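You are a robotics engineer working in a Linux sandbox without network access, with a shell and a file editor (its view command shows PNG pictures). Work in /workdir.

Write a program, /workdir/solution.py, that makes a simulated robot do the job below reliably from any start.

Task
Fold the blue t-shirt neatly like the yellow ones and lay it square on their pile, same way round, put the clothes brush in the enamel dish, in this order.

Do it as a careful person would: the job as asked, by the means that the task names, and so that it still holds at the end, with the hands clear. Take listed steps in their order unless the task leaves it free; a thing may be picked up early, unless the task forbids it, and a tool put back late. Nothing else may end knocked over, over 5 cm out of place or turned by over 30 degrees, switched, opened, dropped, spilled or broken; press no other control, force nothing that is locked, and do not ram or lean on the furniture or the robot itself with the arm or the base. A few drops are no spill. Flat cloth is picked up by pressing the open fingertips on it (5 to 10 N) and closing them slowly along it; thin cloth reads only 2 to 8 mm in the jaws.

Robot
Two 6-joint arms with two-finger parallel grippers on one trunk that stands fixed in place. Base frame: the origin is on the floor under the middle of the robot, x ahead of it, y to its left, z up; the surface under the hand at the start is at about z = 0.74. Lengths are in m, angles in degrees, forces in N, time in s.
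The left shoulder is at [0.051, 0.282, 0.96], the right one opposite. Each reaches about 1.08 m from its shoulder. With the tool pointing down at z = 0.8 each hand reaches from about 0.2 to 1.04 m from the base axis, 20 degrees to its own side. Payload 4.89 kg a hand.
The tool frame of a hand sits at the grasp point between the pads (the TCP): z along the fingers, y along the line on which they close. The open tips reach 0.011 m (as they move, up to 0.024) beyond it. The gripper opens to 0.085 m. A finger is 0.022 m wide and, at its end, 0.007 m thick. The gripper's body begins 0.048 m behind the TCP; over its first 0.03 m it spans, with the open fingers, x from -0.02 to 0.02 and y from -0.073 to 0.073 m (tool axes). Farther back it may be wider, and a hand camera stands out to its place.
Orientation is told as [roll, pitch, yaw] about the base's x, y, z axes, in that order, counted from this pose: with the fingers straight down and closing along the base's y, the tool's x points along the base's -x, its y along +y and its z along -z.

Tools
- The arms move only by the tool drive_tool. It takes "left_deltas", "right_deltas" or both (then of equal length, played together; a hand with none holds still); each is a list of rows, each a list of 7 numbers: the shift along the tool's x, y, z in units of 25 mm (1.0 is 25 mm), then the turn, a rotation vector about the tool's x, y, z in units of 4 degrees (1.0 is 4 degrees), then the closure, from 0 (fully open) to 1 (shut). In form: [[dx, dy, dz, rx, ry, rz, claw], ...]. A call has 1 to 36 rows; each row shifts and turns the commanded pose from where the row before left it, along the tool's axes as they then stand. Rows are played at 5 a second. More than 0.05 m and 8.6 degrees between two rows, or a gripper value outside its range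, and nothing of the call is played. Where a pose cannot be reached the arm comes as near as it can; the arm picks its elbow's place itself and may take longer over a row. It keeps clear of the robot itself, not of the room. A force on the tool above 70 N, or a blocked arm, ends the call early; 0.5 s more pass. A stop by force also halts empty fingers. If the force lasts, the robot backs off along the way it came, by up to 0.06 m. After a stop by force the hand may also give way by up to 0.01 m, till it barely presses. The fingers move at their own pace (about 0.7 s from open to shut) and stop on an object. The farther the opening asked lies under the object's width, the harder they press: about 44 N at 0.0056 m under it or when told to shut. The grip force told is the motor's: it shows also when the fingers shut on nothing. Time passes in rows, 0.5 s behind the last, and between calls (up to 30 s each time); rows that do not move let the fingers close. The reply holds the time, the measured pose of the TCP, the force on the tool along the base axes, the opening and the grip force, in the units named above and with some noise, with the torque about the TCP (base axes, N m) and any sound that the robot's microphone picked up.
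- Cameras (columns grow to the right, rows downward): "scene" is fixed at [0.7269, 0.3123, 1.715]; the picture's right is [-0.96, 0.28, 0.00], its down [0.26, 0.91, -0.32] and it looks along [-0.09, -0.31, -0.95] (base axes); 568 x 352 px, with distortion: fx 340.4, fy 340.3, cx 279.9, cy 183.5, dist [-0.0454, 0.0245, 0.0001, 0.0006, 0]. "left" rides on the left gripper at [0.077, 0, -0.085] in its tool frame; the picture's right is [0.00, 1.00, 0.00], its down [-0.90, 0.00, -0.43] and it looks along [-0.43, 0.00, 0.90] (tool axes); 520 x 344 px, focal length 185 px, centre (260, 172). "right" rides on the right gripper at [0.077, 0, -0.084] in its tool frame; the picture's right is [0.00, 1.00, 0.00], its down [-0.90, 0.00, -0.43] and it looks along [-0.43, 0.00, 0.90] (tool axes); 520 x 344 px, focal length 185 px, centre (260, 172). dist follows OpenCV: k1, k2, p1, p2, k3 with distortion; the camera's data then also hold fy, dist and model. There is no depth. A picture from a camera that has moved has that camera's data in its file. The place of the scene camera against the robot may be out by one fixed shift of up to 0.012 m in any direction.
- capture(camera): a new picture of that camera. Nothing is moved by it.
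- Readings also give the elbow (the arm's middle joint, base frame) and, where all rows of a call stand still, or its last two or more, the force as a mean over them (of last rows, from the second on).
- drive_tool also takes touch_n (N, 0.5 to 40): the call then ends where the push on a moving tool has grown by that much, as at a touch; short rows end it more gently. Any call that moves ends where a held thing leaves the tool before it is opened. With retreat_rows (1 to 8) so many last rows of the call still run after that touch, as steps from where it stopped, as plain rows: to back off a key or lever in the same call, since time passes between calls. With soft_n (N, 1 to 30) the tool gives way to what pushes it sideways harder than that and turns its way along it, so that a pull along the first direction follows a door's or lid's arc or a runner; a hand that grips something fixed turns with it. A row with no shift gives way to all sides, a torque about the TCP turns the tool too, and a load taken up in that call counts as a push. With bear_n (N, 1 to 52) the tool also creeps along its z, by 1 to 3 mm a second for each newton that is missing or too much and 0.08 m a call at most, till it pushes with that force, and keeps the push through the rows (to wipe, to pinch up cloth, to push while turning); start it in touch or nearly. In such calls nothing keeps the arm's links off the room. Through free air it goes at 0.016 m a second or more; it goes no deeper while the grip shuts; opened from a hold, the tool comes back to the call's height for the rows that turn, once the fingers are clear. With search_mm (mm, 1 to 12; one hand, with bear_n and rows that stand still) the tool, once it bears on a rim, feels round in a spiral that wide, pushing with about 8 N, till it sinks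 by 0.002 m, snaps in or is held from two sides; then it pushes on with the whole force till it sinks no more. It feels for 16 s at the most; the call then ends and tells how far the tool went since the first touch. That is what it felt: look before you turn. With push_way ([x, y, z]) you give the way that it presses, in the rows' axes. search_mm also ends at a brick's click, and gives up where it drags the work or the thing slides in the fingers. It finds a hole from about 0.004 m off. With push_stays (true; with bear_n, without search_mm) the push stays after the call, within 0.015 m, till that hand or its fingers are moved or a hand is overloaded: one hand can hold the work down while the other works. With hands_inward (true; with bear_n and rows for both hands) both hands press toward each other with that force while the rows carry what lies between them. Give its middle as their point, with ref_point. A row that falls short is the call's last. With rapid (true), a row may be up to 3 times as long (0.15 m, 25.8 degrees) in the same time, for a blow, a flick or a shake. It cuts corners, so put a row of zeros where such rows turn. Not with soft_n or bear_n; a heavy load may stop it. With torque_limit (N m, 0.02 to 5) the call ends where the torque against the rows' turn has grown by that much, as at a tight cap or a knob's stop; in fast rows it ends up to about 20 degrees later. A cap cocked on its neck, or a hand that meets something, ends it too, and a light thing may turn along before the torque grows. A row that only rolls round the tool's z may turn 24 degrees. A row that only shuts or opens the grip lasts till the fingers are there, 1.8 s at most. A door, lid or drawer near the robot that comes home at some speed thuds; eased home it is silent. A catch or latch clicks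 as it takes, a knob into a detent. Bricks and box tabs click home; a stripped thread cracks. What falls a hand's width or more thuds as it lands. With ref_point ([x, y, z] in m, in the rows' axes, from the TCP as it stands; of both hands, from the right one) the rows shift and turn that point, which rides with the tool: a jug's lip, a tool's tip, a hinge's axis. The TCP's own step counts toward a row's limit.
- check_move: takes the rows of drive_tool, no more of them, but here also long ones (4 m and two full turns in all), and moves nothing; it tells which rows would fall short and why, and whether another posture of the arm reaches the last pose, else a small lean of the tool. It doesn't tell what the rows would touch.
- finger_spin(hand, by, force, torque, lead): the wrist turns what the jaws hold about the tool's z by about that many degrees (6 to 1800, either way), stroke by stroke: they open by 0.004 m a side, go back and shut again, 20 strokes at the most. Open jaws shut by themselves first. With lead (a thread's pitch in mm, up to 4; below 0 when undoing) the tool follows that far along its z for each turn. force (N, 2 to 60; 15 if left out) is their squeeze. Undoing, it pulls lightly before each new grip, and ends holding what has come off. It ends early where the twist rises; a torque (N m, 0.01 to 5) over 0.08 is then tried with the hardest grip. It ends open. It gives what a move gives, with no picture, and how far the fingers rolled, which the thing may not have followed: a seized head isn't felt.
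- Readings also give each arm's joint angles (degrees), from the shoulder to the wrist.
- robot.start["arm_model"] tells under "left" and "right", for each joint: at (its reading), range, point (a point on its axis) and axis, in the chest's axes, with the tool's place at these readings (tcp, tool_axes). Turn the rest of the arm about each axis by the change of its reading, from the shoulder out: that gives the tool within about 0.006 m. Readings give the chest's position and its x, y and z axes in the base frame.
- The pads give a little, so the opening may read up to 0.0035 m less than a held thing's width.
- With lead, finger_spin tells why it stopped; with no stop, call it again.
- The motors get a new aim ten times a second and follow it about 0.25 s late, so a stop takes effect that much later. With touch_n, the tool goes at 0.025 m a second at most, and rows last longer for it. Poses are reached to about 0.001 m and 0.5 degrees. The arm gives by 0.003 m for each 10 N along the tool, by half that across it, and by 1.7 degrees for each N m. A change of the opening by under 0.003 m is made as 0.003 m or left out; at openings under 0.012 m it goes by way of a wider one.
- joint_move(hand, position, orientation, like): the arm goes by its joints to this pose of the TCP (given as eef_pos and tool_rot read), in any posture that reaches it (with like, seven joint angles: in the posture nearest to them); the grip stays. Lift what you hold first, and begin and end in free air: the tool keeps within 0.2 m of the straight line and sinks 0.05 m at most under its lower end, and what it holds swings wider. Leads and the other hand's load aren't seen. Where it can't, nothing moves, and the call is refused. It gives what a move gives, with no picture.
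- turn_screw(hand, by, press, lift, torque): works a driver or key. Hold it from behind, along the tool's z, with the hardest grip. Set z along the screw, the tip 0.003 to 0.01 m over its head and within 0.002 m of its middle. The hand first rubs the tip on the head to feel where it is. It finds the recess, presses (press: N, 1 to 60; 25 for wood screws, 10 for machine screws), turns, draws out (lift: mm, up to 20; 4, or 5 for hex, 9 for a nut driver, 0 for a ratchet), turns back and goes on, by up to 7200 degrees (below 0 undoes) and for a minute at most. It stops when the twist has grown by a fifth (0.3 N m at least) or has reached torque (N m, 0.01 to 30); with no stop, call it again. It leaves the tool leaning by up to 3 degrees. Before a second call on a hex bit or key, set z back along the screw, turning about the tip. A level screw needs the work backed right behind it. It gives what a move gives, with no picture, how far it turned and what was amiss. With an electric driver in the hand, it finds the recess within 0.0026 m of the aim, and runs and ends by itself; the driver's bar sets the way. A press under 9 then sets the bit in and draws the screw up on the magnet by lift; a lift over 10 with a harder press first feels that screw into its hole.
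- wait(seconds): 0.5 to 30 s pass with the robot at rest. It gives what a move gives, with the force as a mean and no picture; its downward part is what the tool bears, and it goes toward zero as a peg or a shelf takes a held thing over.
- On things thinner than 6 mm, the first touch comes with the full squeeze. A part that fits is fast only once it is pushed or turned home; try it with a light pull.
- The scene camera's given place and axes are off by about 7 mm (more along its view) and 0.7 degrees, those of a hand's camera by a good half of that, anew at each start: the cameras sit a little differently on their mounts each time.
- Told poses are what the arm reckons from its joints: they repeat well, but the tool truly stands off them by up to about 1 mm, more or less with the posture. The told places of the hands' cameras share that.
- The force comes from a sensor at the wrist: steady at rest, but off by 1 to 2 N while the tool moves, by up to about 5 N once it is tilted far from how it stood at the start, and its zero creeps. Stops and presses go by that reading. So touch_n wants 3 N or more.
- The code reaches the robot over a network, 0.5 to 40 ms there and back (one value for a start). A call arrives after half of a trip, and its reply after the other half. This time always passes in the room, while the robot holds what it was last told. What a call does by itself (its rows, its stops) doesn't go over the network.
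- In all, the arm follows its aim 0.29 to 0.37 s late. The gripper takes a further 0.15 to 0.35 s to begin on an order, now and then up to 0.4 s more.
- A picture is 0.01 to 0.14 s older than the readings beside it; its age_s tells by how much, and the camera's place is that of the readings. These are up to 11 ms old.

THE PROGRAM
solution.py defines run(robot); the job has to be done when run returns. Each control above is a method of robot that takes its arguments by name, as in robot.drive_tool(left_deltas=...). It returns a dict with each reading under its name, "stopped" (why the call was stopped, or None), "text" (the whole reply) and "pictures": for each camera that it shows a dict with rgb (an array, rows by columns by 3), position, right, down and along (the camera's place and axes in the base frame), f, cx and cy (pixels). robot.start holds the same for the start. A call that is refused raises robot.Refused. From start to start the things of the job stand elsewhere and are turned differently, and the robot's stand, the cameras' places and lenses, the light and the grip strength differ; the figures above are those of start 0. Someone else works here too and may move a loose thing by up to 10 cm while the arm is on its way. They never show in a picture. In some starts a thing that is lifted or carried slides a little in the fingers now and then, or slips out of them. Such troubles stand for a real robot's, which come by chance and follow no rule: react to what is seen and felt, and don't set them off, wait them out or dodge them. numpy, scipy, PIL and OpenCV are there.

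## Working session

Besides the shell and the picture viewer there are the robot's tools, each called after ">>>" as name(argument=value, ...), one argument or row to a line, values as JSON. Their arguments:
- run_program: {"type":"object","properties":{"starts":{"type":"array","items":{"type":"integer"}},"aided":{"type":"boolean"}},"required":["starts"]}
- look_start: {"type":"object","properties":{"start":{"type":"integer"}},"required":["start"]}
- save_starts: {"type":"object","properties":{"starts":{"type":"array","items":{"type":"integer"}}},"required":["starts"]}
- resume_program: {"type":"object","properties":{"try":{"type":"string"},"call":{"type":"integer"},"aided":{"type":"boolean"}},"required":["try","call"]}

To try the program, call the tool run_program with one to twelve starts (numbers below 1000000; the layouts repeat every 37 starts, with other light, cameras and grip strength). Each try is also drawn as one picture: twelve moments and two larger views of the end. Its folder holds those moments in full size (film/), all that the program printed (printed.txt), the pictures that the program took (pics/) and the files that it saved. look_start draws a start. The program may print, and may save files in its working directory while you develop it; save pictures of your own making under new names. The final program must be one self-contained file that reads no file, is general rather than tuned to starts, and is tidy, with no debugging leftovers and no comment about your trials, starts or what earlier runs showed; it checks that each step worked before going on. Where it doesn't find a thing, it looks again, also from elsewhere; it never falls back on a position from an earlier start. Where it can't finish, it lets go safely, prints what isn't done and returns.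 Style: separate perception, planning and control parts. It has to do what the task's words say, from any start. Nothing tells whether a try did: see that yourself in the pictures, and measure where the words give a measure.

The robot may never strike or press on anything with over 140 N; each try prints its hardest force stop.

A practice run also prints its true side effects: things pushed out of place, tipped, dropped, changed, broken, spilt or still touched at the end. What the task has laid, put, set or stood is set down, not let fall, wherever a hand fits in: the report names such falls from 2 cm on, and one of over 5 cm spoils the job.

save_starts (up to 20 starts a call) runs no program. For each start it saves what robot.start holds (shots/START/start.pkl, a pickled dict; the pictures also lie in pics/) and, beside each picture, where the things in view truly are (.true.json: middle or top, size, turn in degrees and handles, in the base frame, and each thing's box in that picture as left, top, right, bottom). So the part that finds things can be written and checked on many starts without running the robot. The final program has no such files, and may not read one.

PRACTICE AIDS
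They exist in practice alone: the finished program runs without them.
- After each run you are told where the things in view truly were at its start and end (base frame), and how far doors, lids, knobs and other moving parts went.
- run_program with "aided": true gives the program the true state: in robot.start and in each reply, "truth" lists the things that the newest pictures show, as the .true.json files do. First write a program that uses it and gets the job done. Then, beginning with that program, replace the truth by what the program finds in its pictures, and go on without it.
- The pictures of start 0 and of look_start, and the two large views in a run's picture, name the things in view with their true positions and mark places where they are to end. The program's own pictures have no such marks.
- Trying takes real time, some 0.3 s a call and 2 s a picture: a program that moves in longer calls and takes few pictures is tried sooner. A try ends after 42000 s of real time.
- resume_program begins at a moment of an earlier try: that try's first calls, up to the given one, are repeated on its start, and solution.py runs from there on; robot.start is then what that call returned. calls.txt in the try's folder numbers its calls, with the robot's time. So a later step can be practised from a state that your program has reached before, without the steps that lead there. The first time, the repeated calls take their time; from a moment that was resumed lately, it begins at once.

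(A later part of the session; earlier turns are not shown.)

View /workdir/view/scenes0.png

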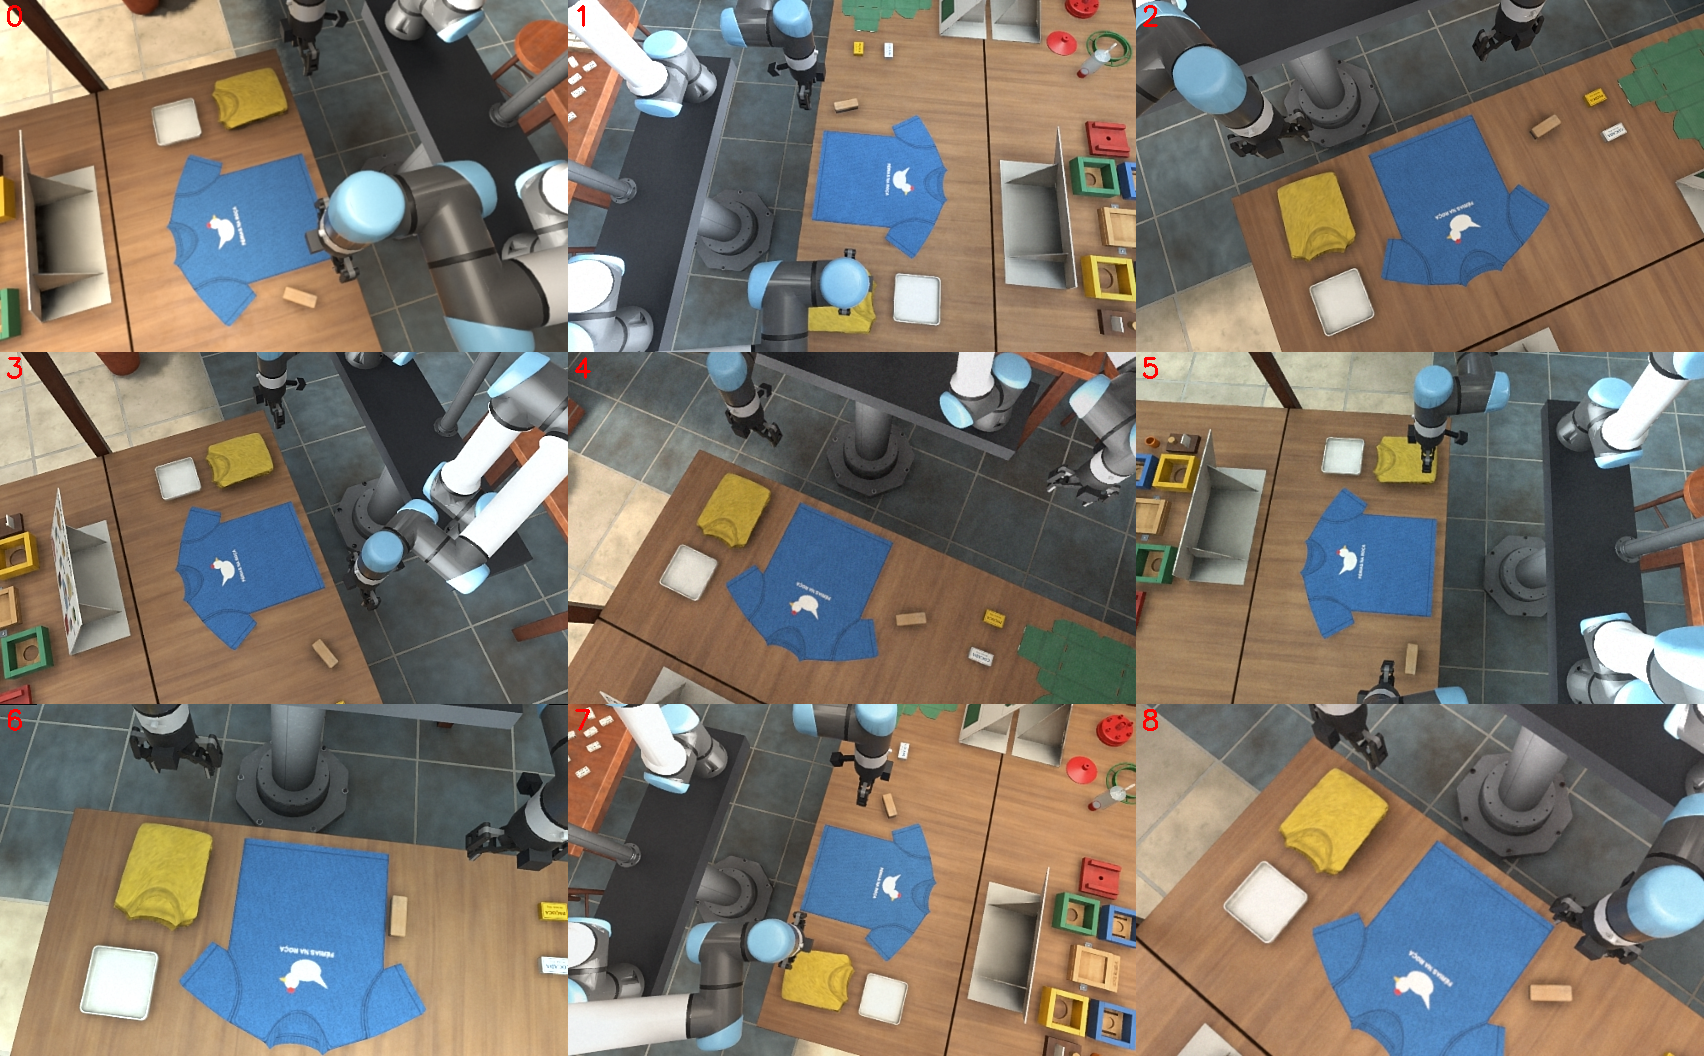

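View /workdir/view/scenes1.png

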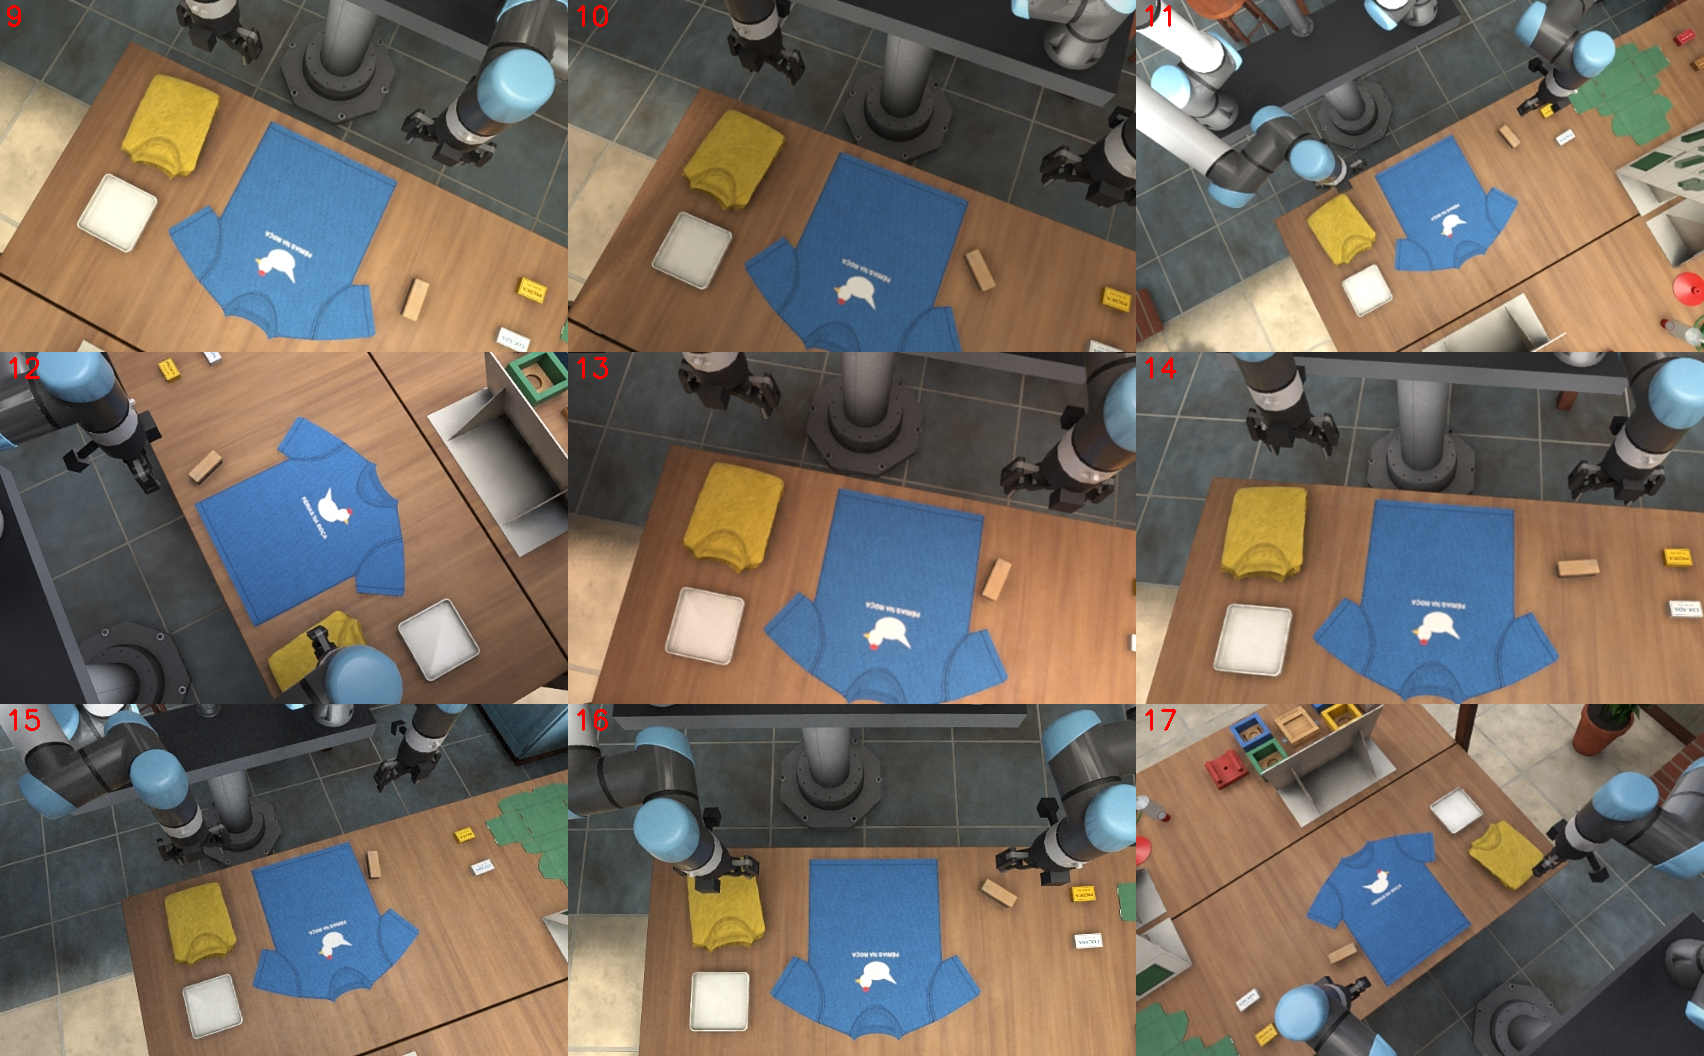

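```bash
cd /workdir; cat > dev/geo.py <<'E'
import numpy as np, cv2, pickle, json
def project(p, P):
    P=np.asarray(P,float); d=P-np.asarray(p['position'])
    z=d@np.asarray(p['along']); x=d@np.asarray(p['right'])/z; y=d@np.asarray(p['down'])/z
    if 'dist' in p and p['dist'] is not None:
        k1,k2,p1,p2,k3=p['dist']; r2=x*x+y*y; rad=1+k1*r2+k2*r2**2+k3*r2**3
        x,y=x*rad+2*p1*x*y+p2*(r2+2*x*x), y*rad+p1*(r2+2*y*y)+2*p2*x*y
    return np.stack([p['cx']+p['f']*x, p['cy']+p.get('fy',p['f'])*y],-1)
def ortho(p,z,x0,x1,y0,y1,res=0.001):
    xs=np.arange(x1,x0,-res); ys=np.arange(y1,y0,-res)
    X,Y=np.meshgrid(xs,ys,indexing='ij')
    uv=project(p,np.stack([X,Y,np.full_like(X,z)],-1)).astype(np.float32)
    return cv2.remap(p['rgb'],uv[...,0]-0.5,uv[...,1]-0.5,cv2.INTER_CUBIC)
def load(s): return pickle.load(open(f'/workdir/shots/{s}/start.pkl','rb'))
E
python3 -c "
import sys; sys.path.insert(0,'dev')
from geo import *
a=[ortho(load(s)['pictures'][c],0.742,0.48,1.15,-0.48,0.5,0.0012) for s,c in ((6,'scene'),(14,'scene'),(1,'right'),(36,'right'))]
cv2.imwrite('view/a.png',np.vstack([np.hstack(a[:2]),np.hstack(a[2:])])[...,::-1])
a=[cv2.resize(load(s)['pictures'][c]['rgb'],None,fx=1.6,fy=1.6,interpolation=cv2.INTER_CUBIC) for s,c in ((1,'right'),(36,'right'),(12,'right'),(6,'left'))]
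cv2.imwrite('view/b.png',np.vstack([np.hstack(a[:2]),np.hstack(a[2:])])[...,::-1])
"
```

```text
(no output)
```

View /workdir/view/a.png

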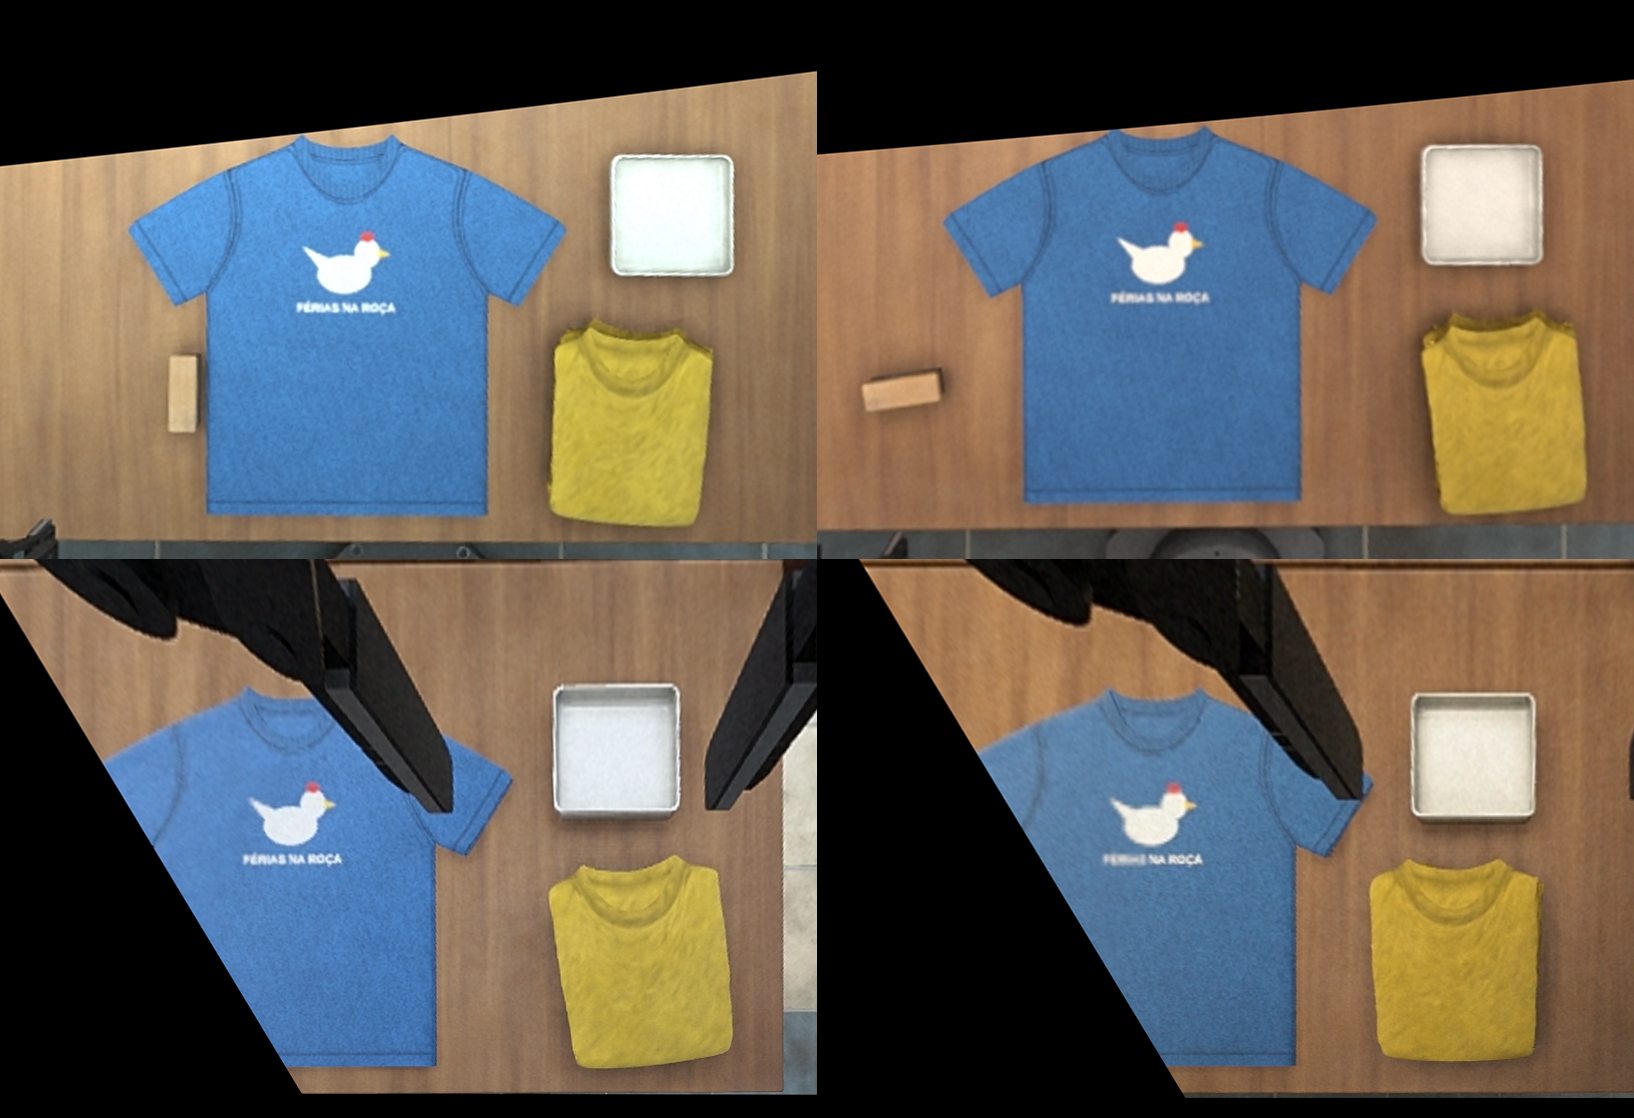

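View /workdir/view/b.png

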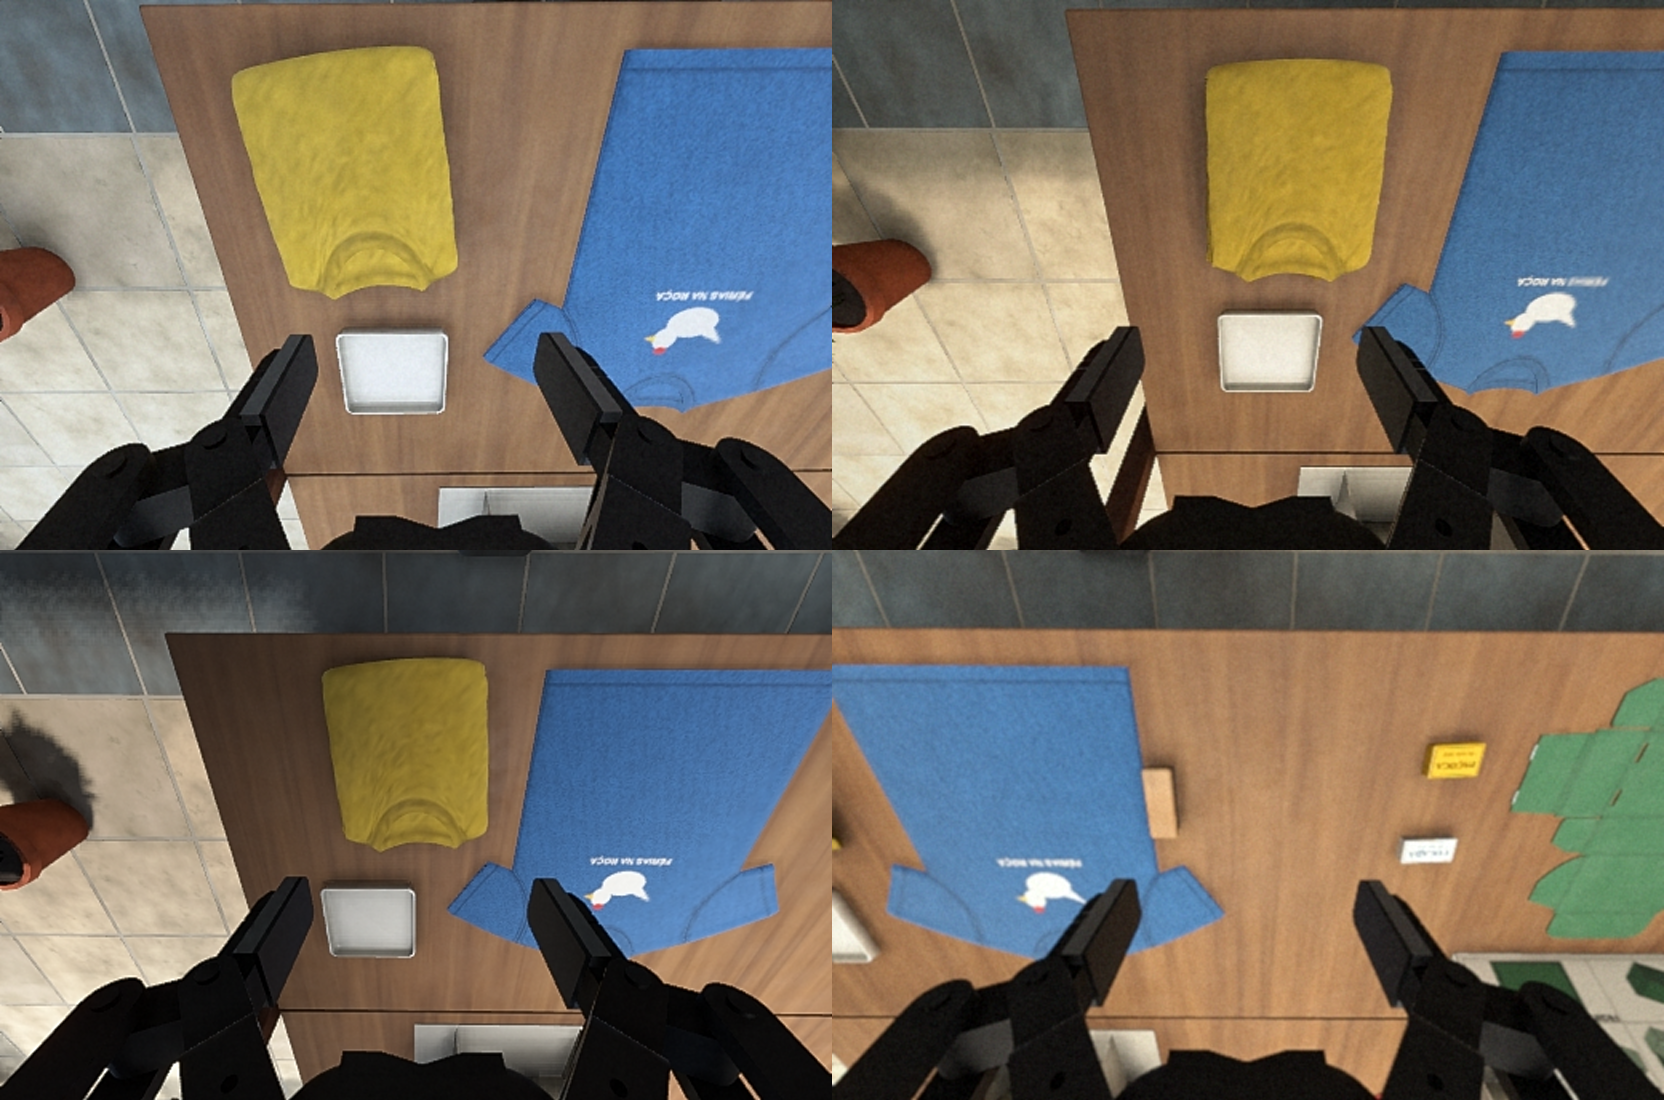

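```bash
cd /workdir; cat > dev/kin.py <<'E'
import numpy as np, pickle
from scipy.spatial.transform import Rotation as Ro
from scipy.optimize import least_squares
d0=pickle.load(open('/workdir/shots/0/start.pkl','rb'))
AM=d0['arm_model']; CH=np.array([0,0,0.96])
R0=np.array([[-1,0,0],[0,1,0],[0,0,-1.]])
def fk(h,q,pts=False):
    m=AM[h]; R=np.eye(3); t=np.zeros(3); P=[]
    for i in range(7):
        a=np.array(m['axis'][i]); p=np.array(m['point'][i])
        P.append(R@p+t+CH)
        if i==2: continue
        Ri=Ro.from_rotvec(a/np.linalg.norm(a)*np.radians(q[i]-m['at'][i])).as_matrix()
        t=R@(p-Ri@p)+t; R=R@Ri
    T=R@np.array(m['tcp'])+t+CH; A=R@np.array(m['tool_axes']).T
    return (T,A,P) if pts else (T,A)
def ik(h,p,R,q0=None):
    m=AM[h]; q0=np.array(m['at'] if q0 is None else q0,float); idx=[0,1,3,4,5,6]
    rg=np.array(m['range'])[idx]
    def f(x):
        q=q0.copy(); q[idx]=x; T,A=fk(h,q)
        return np.r_[(T-p)*1000, Ro.from_matrix(A@R.T).as_rotvec()*300]
    r=least_squares(f,np.clip(q0[idx],rg[:,0]+.1,rg[:,1]-.1),bounds=(rg[:,0],rg[:,1]))
    q=q0.copy(); q[idx]=r.x
    return q,np.linalg.norm(r.fun)
def rot(r,p,y): return Ro.from_euler('xyz',[r,p,y],degrees=True).as_matrix()@R0
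if __name__=='__main__':
    for h in ('left','right'):
      for z in (0.755,0.95):
        print(h,z,'min tilt away from the shoulder that reaches')
        sh=np.array([0.06,0.42 if h=='left' else -0.42])
        ys=np.arange(0.5,-0.41,-0.1); print('     ',' '.join(f'{y:5.1f}' for y in ys))
        for x in (1.05,1.0,0.95,0.9,0.85,0.8,0.7,0.6):
            row=[]
            for y in ys:
                u=np.array([x,y])-sh; u/=np.linalg.norm(u); ok='  -'
                for tl in (0,10,20,30,45,60):
                    R=Ro.from_rotvec(np.radians(tl)*np.array([u[1],-u[0],0])).as_matrix()@R0
                    q,e=ik(h,np.array([x,y,z]),R)
                    if e<1 and q[3]>10: ok=f'{tl:3d}';break
                row.append('  '+ok)
            print(f'{x:5.2f}',' '.join(row))
E
time python3 dev/kin.py
```

```text
left 0.755 min tilt away from the shoulder that reaches
        0.5   0.4   0.3   0.2   0.1   0.0  -0.1  -0.2  -0.3  -0.4
 1.05    20    20    20    30    45     -     -     -     -     -
 1.00    10    10    10    20    20    30     -     -     -     -
 0.95     0     0     0     0    10    20    45     -     -     -
 0.90     0     0     0     0     0    10    20    45     -     -
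 0.85     0     0     0     0     0     0    10    30     -     -
 0.80     0     0     0     0     0     0     0    20    45     -
 0.70     0     0     0     0     0     0     0     0    10    45
 0.60     0     0     0     0     0     0     0     0     0    20
left 0.95 min tilt away from the shoulder that reaches
        0.5   0.4   0.3   0.2   0.1   0.0  -0.1  -0.2  -0.3  -0.4
 1.05    30    30    30    30    45    60     -     -     -     -
 1.00    20    20    20    20    30    45    60     -     -     -
 0.95    10     0    10    10    20    30    45     -     -     -
 0.90     0     0     0     0    10    20    30    45     -     -
 0.85     0     0     0     0     0    10    20    30    60     -
 0.80     0     0     0     0     0     0    10    20    45     -
 0.70     0     0     0     0     0     0     0    10    20    45
 0.60     0     0     0     0     0     0     0     0    10    30
right 0.755 min tilt away from the shoulder that reaches
        0.5   0.4   0.3   0.2   0.1   0.0  -0.1  -0.2  -0.3  -0.4
 1.05     -     -     -     -     -     -    45    30    20    20
 1.00     -     -     -     -     -    30    20    20    10    10
 0.95     -     -     -     -    45    20    10     0     0     0
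 0.90     -     -     -    45    20    10     0     0     0     0
 0.85     -     -     -    30    10     0     0     0     0     0
 0.80     -     -    45    20     0     0     0     0     0     0
 0.70     -    45    10     0     0     0     0     0     0     0
 0.60     -    20     0     0     0     0     0     0     0     0
right 0.95 min tilt away from the shoulder that reaches
        0.5   0.4   0.3   0.2   0.1   0.0  -0.1  -0.2  -0.3  -0.4
 1.05     -     -     -     -     -    60    45    30    30    30
 1.00     -     -     -     -    60    45    30    20    20    20
 0.95     -     -     -     -    45    30    20    10    10     0
 0.90     -     -     -    45    30    20    10     0     0     0
 0.85     -     -    60    30    20    10     0     0     0     0
 0.80     -     -    45    20    10     0     0     0     0     0
 0.70     -    45    20    10     0     0     0     0     0     0
 0.60    60    30    10     0     0     0     0     0     0     0
real	0m14.548s
user	0m14.619s
sys	0m0.040s
```

```bash
cd /workdir
cat > dev/lib0.py <<'E'
import numpy as np, cv2, time, json, pickle
from scipy.spatial.transform import Rotation as Ro, Slerp
R0=np.diag([-1.,1,-1])
def rot(r=0,p=0,y=0): return Ro.from_euler('xyz',[r,p,y],degrees=True).as_matrix()@R0
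def tilt(yaw,deg,az):
    a=np.radians(az); return Ro.from_rotvec(np.radians(deg)*np.array([np.sin(a),-np.cos(a),0])).as_matrix()@rot(0,0,yaw)
H=('left','right')
def tiplen(w): return float(np.interp(w,[0,0.02,0.04,0.06,0.085],[0.024,0.024,0.0225,0.019,0.011]))
class Bot:
    def __init__(s,robot):
        s.r=robot; s.last=robot.start; s.claw={h:(1.0 if robot.start[h+'_grasp_force']>5 else float(np.clip(1-robot.start[h+'_grip_width']/0.0852,0,1))) for h in H}; s.n=0; s.t0=time.time()
    def pos(s,h): return np.array(s.last[h+'_eef_pos'],float)
    def R(s,h): return rot(*s.last[h+'_tool_rot'])
    def say(s,tag):
        L=s.last
        print(f"{tag} t={L['clock']} rt={time.time()-s.t0:.0f} stop={L['stopped']}",*[f"\n   {h[0]} {L[h+'_eef_pos']} {L[h+'_tool_rot']} F{L[h+'_force']} w{L[h+'_grip_width']} g{L[h+'_grasp_force']}" for h in H],flush=True)
    def rows(s,h,poses):
        p,R=s.pos(h),s.R(h); out=[]
        for q,Q,c in poses:
            out.append([*map(float,R.T@(q-p)/0.025),*map(float,np.degrees(Ro.from_matrix(R.T@Q).as_rotvec())/4),float(c)]); p,R=q,Q
        return out
    def play(s,paths,**kw):
        n=max(len(v) for v in paths.values())
        paths={h:list(v)+[v[-1]]*(n-len(v)) for h,v in paths.items()}
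        for k in range(0,n,36):
            s.last=s.r.drive_tool(**{h+'_deltas':s.rows(h,v[k:k+36]) for h,v in paths.items()},**kw)
            for h,v in paths.items(): s.claw[h]=v[k:k+36][-1][2]
            if s.last['stopped']: break
        return s.last
    def path(s,way,step=0.04,turn=7.5,hold=0,**kw):
        "way: list of dict hand->(p,R,claw) (None keeps)"
        hs=set().union(*way); cur={h:(s.pos(h),s.R(h),s.claw[h]) for h in hs}; out={h:[] for h in hs}
        for w in way:
            nxt={}
            for h in hs:
                g=list(w.get(h,()))+[None]*3
                nxt[h]=tuple(cur[h][i] if g[i] is None else (np.array(g[i],float) if i<2 else g[i]) for i in range(3))
            n=max(1,*[int(np.ceil(max(np.linalg.norm(nxt[h][0]-cur[h][0])/step,np.degrees(Ro.from_matrix(cur[h][1].T@nxt[h][1]).magnitude())/turn)-1e-6)) for h in hs])
            for h in hs:
                rv=Ro.from_matrix(cur[h][1].T@nxt[h][1]).as_rotvec()
                for k in range(1,n+1):
                    t=k/n; out[h].append((cur[h][0]+(nxt[h][0]-cur[h][0])*t,cur[h][1]@Ro.from_rotvec(rv*t).as_matrix(),cur[h][2]+(nxt[h][2]-cur[h][2])*t))
            cur=nxt
        for h in hs: out[h]+=[out[h][-1]]*hold
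        return s.play(out,**kw)
    def go(s,step=0.04,turn=7.5,hold=0,kw={},**w): return s.path([w],step,turn,hold,**kw)
    def cap(s,c):
        r=s.r.capture(camera=c); s.tr=r.get('truth'); return r['pictures'][c]
    def shirt(s):
        for t in (s.tr or []) if isinstance(s.tr,list) else (s.tr or {}).get('things',[]):
            if 'blue' in t['name']: return t
def still(b,h,claws): return [(b.pos(h),b.R(h),c) for c in claws]
def cl(w): return 1-w/0.0852
E
cat > dev/e1.py <<'E'
def run(robot):
    b=Bot(robot); print(robot.start.get('truth'))
    # right camera watches from the side
    b.go(left=([0.70,0.185,0.80],rot(),cl(0.04)), right=([0.62,-0.10,0.90],tilt(90,40,90)))
    b.say('above'); print(b.last['text']); print(b.last.keys(), b.last['pictures'].keys())
    b.go(left=([0.70,0.185,0.75],),step=0.005,kw=dict(touch_n=4)); b.say('touch'); print(b.last['text'])
    b.play({'left':still(b,'left',[cl(0.04)]*3)},bear_n=7); b.say('bear')
    b.cap('right')
    b.play({'left':still(b,'left',list(np.linspace(cl(0.04),1,10))+[1]*3)},bear_n=7); b.say('closed'); print(b.last['text'])
    b.cap('right'); b.cap('left')
    b.go(left=([0.70,0.16,0.81],),step=0.02); b.say('lift'); b.cap('right'); b.cap('left'); b.cap('scene'); print(b.tr)
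    b.go(left=([0.70,0.08,0.92],),step=0.02); b.say('lift'); b.cap('right'); b.cap('left'); b.cap('scene'); print(b.tr)
    b.go(left=([0.70,0.185,0.775],),step=0.02); b.say('down'); b.cap('right')
    b.go(left=(None,None,cl(0.04)),hold=3); b.go(left=([0.62,0.3,1.0],)); b.cap('right'); b.cap('left'); b.cap('scene'); print(b.tr); b.say('end')
E
cat dev/lib0.py dev/e1.py > solution.py
```

```text
(no output)
```

>>> run_program(
  starts=[0],
  aided=true,
)

```text
start 0: the program ran to its end; ended at 21 s after 22 calls; force stops 0; side effects: none; picture: runs/004_start0/film.png
truly, at the start (base frame, m): blue t-shirt middle [0.776, 0.09, 0.742], its own corners (two of the hem, then the upper outer ends) [[0.545, 0.257, 0.742], [0.545, -0.076, 0.742], [0.891, -0.162, 0.743], [0.891, 0.342, 0.743]], the middle of its top edge [0.979, 0.09, 0.742], 100% lying open; clothes brush middle [0.68, 0.33, 0.755], turned -124.0 degrees; enamel dish top [0.9, -0.29, 0.744], turned -90.0 degrees; folded yellow t-shirt middle [0.655, -0.301, 0.771], turned -88.0 degrees; folded yellow t-shirt middle [0.666, -0.308, 0.75], turned -91.0 degrees
truly, at the end (base frame, m): blue t-shirt middle [0.751, 0.065, 0.748], its own corners (two of the hem, then the upper outer ends) [[0.673, 0.12, 0.742], [0.54, -0.048, 0.742], [0.882, -0.151, 0.742], [0.69, 0.193, 0.741]], the middle of its top edge [0.934, 0.095, 0.742], 65% lying open; clothes brush middle [0.68, 0.33, 0.755], turned -124.0 degrees; enamel dish top [0.9, -0.29, 0.744], turned -90.0 degrees; folded yellow t-shirt middle [0.655, -0.301, 0.771], turned -88.0 degrees; folded yellow t-shirt middle [0.666, -0.308, 0.75], turned -91.0 degrees; enamel dish middle [0.9, -0.29, 0.75], turned -90.0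 degrees; peanut sweet middle [0.64, 0.625, 0.749], turned -87.0 degrees; coconut bar middle [0.76, 0.625, 0.749], turned -87.0 degrees
[[0.673, 0.115, 0.769], [0.542, -0.056, 0.742], [0.883, -0.152, 0.742], [0.69, 0.206, 0.741]], 'lies_open': 0.62, 'neck': [0.932, 0.093, 0.742]}, {'name': 'clothes brush', 'centre': [0.68, 0.33, 0.755], 'size': [0.034, 0.09, 0.03], 'yaw': -124.0, 'tilt': 0, 'foot_top_z': [0.74, 0.77]}, {'name': 'enamel dish', 'top': [0.9, -0.29, 0.744], 'size': [0.126, 0.126], 'yaw': -90.0}, {'name': 'folded yellow t-shirt', 'centre': [0.655, -0.301, 0.771], 'size': [0.189, 0.229, 0.021], 'yaw': -88.0, 'tilt': 0, 'foot_top_z': [0.761, 0.782]}, {'name': 'folded yellow t-shirt', 'centre': [0.666, -0.308, 0.75], 'size': [0.189, 0.229, 0.021], 'yaw': -91.0, 'tilt': 0, 'foot_top_z': [0.738, 0.762]}, {'name': 'enamel dish', 'centre': [0.9, -0.29, 0.75], 'size': [0.14, 0.14, 0.02], 'yaw': -90.0, 'tilt': 0, 'foot_top_z': [0.74, 0.76]}]
down t=16.5 rt=319 stop=None 
   l [0.7004, 0.1852, 0.7751] [0.0, 0.1, 0.0] F[0.6, -0.8, 1.4] w0.0036 g28.6 
   r [0.6199, -0.1, 0.9003] [0.0, -40.3, 89.7] F[0.9, -1.8, -1.8] w0.0852 g0.1
[{'name': 'blue t-shirt', 'centre': [0.751, 0.065, 0.748], 'corners': [[0.662, 0.197, 0.751], [0.54, -0.048, 0.742], [0.872, -0.158, 0.743], [0.974, 0.053, 0.742]], 'top_z': 0.783, 'own_corners': [[0.673, 0.12, 0.742], [0.54, -0.048, 0.742], [0.882, -0.151, 0.742], [0.69, 0.193, 0.741]], 'lies_open': 0.65, 'neck': [0.934, 0.095, 0.742]}, {'name': 'clothes brush', 'centre': [0.68, 0.33, 0.755], 'size': [0.034, 0.09, 0.03], 'yaw': -124.0, 'tilt': 0, 'foot_top_z': [0.74, 0.77]}, {'name': 'enamel dish', 'top': [0.9, -0.29, 0.744], 'size': [0.126, 0.126], 'yaw': -90.0}, {'name': 'folded yellow t-shirt', 'centre': [0.655, -0.301, 0.771], 'size': [0.189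, 0.229, 0.021], 'yaw': -88.0, 'tilt': 0, 'foot_top_z': [0.761, 0.782]}, {'name': 'folded yellow t-shirt', 'centre': [0.666, -0.308, 0.75], 'size': [0.189, 0.229, 0.021], 'yaw': -91.0, 'tilt': 0, 'foot_top_z': [0.738, 0.762]}, {'name': 'enamel dish', 'centre': [0.9, -0.29, 0.75], 'size': [0.14, 0.14, 0.02], 'yaw': -90.0, 'tilt': 0, 'foot_top_z': [0.74, 0.76]}, {'name': 'peanut sweet', 'centre': [0.64, 0.625, 0.749], 'size': [0.058, 0.038, 0.018], 'yaw': -87.0, 'tilt': 0, 'foot_top_z': [0.74, 0.758]}, {'name': 'coconut bar', 'centre': [0.76, 0.625, 0.749], 'size': [0.068, 0.034, 0.018], 'yaw': -87.0, 'tilt': 0, 'foot_top_z': [0.74, 0.758]}]
end t=20.6 rt=386 stop=None 
   l [0.6198, 0.3, 1.0005] [-0.1, 0.0, 0.0] F[0.3, 0.1, -0.3] w0.0396 g0.1 
   r [0.6199, -0.0999, 0.9003] [0.0, -40.3, 89.7] F[0.4, -1.8, -0.9] w0.0852 g0.1
```

```bash
cd /workdir; ls runs/004_start0 runs/004_start0/*/; cut -c1-420 runs/004_start0/printed.txt | grep -v "^\[{" | grep -v -E "^(right_|chest|left_(elbow|joint))"; cat runs/004_start0/calls.txt
```

```text
runs/004_start0:
calls.txt
film
film.png
pics
printed.txt
solution.py

runs/004_start0/film/:
00_0s.png
01_6s.png
02_6s.png
03_12s.png
04_12s.png
05_12s.png
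06_14s.png
07_14s.png
08_21s.png
09_21s.png
10_21s.png
11_21s.png

runs/004_start0/pics/:
000_left.json
000_left.png
000_right.json
000_right.png
000_scene.json
000_scene.png
005_right.json
005_right.png
007_right.json
007_right.png
008_left.json
008_left.png
011_right.json
011_right.png
012_left.json
012_left.png
013_scene.json
013_scene.png
015_right.json
015_right.png
016_left.json
016_left.png
017_scene.json
017_scene.png
019_right.json
019_right.png
023_right.json
023_right.png
024_left.json
024_left.png
025_scene.json
025_scene.png
above t=3.3 rt=8 stop=None 
   l [0.6996, 0.1855, 0.8002] [0.0, -0.1, 0.1] F[0.4, 0.5, 0.1] w0.0401 g0.1 
   r [0.62, -0.1, 0.9002] [0.0, -40.2, 89.8] F[0.7, -1.6, -1.4] w0.0852 g0.1
clock: 3.3
left_eef_pos: [0.6996, 0.1855, 0.8002]
left_tool_rot: [0.0, -0.1, 0.1]
left_force: [0.4, 0.5, 0.1]
left_moment: [-0.06, 0.07, -0.01]
left_grip_width: 0.0401
left_grasp_force: 0.1
left joints allow a turn about the tool's z of: [180.0, -160.0]
right joints allow a turn about the tool's z of: [260.0, -90.0]
dict_keys(['stopped', 'text', 'clock', 'left_eef_pos', 'left_tool_rot', 'left_force', 'left_moment', 'left_grip_width', 'left_grasp_force', 'left_joint angles', 'left_elbow', 'right_eef_pos', 'right_tool_rot', 'right_force', 'right_moment', 'right_grip_width', 'right_grasp_force', 'right_joint angles', 'right_elbow', "left joints allow a turn about the tool's z of", "right joints allow a turn about the tool's z of", 
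touch t=5.8 rt=33 stop=stopped in row 10 (left hand): the force on the tool changed by as much as was asked; the commanded pose now lies on the row's line, as far along as the tool got 
   l [0.7001, 0.1855, 0.7648] [0.0, -0.1, 0.0] F[0.4, -0.1, 2.0] w0.0401 g0.5 
   r [0.6199, -0.1001, 0.9003] [0.0, -40.3, 89.7] F[1.0, -1.8, -1.2] w0.0852 g0.1
clock: 5.8
left_eef_pos: [0.7001, 0.1855, 0.7648]
left_tool_rot: [0.0, -0.1, 0.0]
left_force: [0.4, -0.1, 2.0]
left_moment: [0.06, 0.1, -0.01]
left_grip_width: 0.0401
left_grasp_force: 0.5
left joints allow a turn about the tool's z of: [180.0, -160.0]
stopped in row 10 (left hand): the force on the tool changed by as much as was asked; the commanded pose now lies on the row's line, as far along as the tool got
bear t=7.1 rt=68 stop=None 
   l [0.7002, 0.1855, 0.7644] [0.0, -0.2, 0.1] F[-1.0, 0.6, 6.3] w0.0401 g0.5 
   r [0.6198, -0.1, 0.9004] [-0.1, -40.3, 89.7] F[0.8, -1.8, -1.4] w0.0852 g0.0
closed t=10.6 rt=175 stop=None 
   l [0.7002, 0.1853, 0.766] [0.0, 0.0, 0.0] F[1.4, 0.0, 8.2] w0.0036 g28.8 
   r [0.6198, -0.1001, 0.9004] [-0.1, -40.3, 89.7] F[0.9, -1.5, -1.2] w0.0852 g0.0
clock: 10.6
left_eef_pos: [0.7002, 0.1853, 0.766]
left_tool_rot: [0.0, 0.0, 0.0]
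left_force: [1.4, 0.0, 8.2]
left_mean force: [0.34, -0.26, 7.57]
left_moment: [-0.02, 0.13, -0.01]
left_grip_width: 0.0036
left_grasp_force: 28.8
left joints allow a turn about the tool's z of: [180.0, -160.0]
lift t=11.9 rt=214 stop=None 
   l [0.6996, 0.1602, 0.807] [0.1, 0.2, 0.0] F[0.1, -0.4, 0.0] w0.0036 g28.4 
   r [0.6199, -0.1001, 0.9003] [0.0, -40.3, 89.7] F[0.7, -1.9, -1.4] w0.0852 g0.1
lift t=14.0 rt=260 stop=None 
   l [0.6995, 0.0805, 0.9203] [0.1, 0.2, 0.0] F[0.0, -0.3, -0.4] w0.0036 g28.9 
   r [0.6199, -0.1001, 0.9003] [0.0, -40.3, 89.7] F[0.5, -1.7, -1.2] w0.0852 g0.2
down t=16.5 rt=319 stop=None 
   l [0.7004, 0.1852, 0.7751] [0.0, 0.1, 0.0] F[0.6, -0.8, 1.4] w0.0036 g28.6 
   r [0.6199, -0.1, 0.9003] [0.0, -40.3, 89.7] F[0.9, -1.8, -1.8] w0.0852 g0.1
end t=20.6 rt=386 stop=None 
   l [0.6198, 0.3, 1.0005] [-0.1, 0.0, 0.0] F[0.3, 0.1, -0.3] w0.0396 g0.1 
   r [0.6199, -0.0999, 0.9003] [0.0, -40.3, 89.7] F[0.4, -1.8, -0.9] w0.0852 g0.1
1 3.3 s drive_tool
2 5.8 s drive_tool
3 7.1 s drive_tool
4 7.1 s capture
5 10.6 s drive_tool
6 10.6 s capture
7 10.6 s capture
8 11.9 s drive_tool
9 11.9 s capture
10 11.9 s capture
11 11.9 s capture
12 14.0 s drive_tool
13 14.0 s capture
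14 14.0 s capture
15 14.0 s capture
16 16.5 s drive_tool
17 16.5 s capture
18 18.6 s drive_tool
19 20.6 s drive_tool
20 20.7 s capture
21 20.7 s capture
22 20.7 s capture
```

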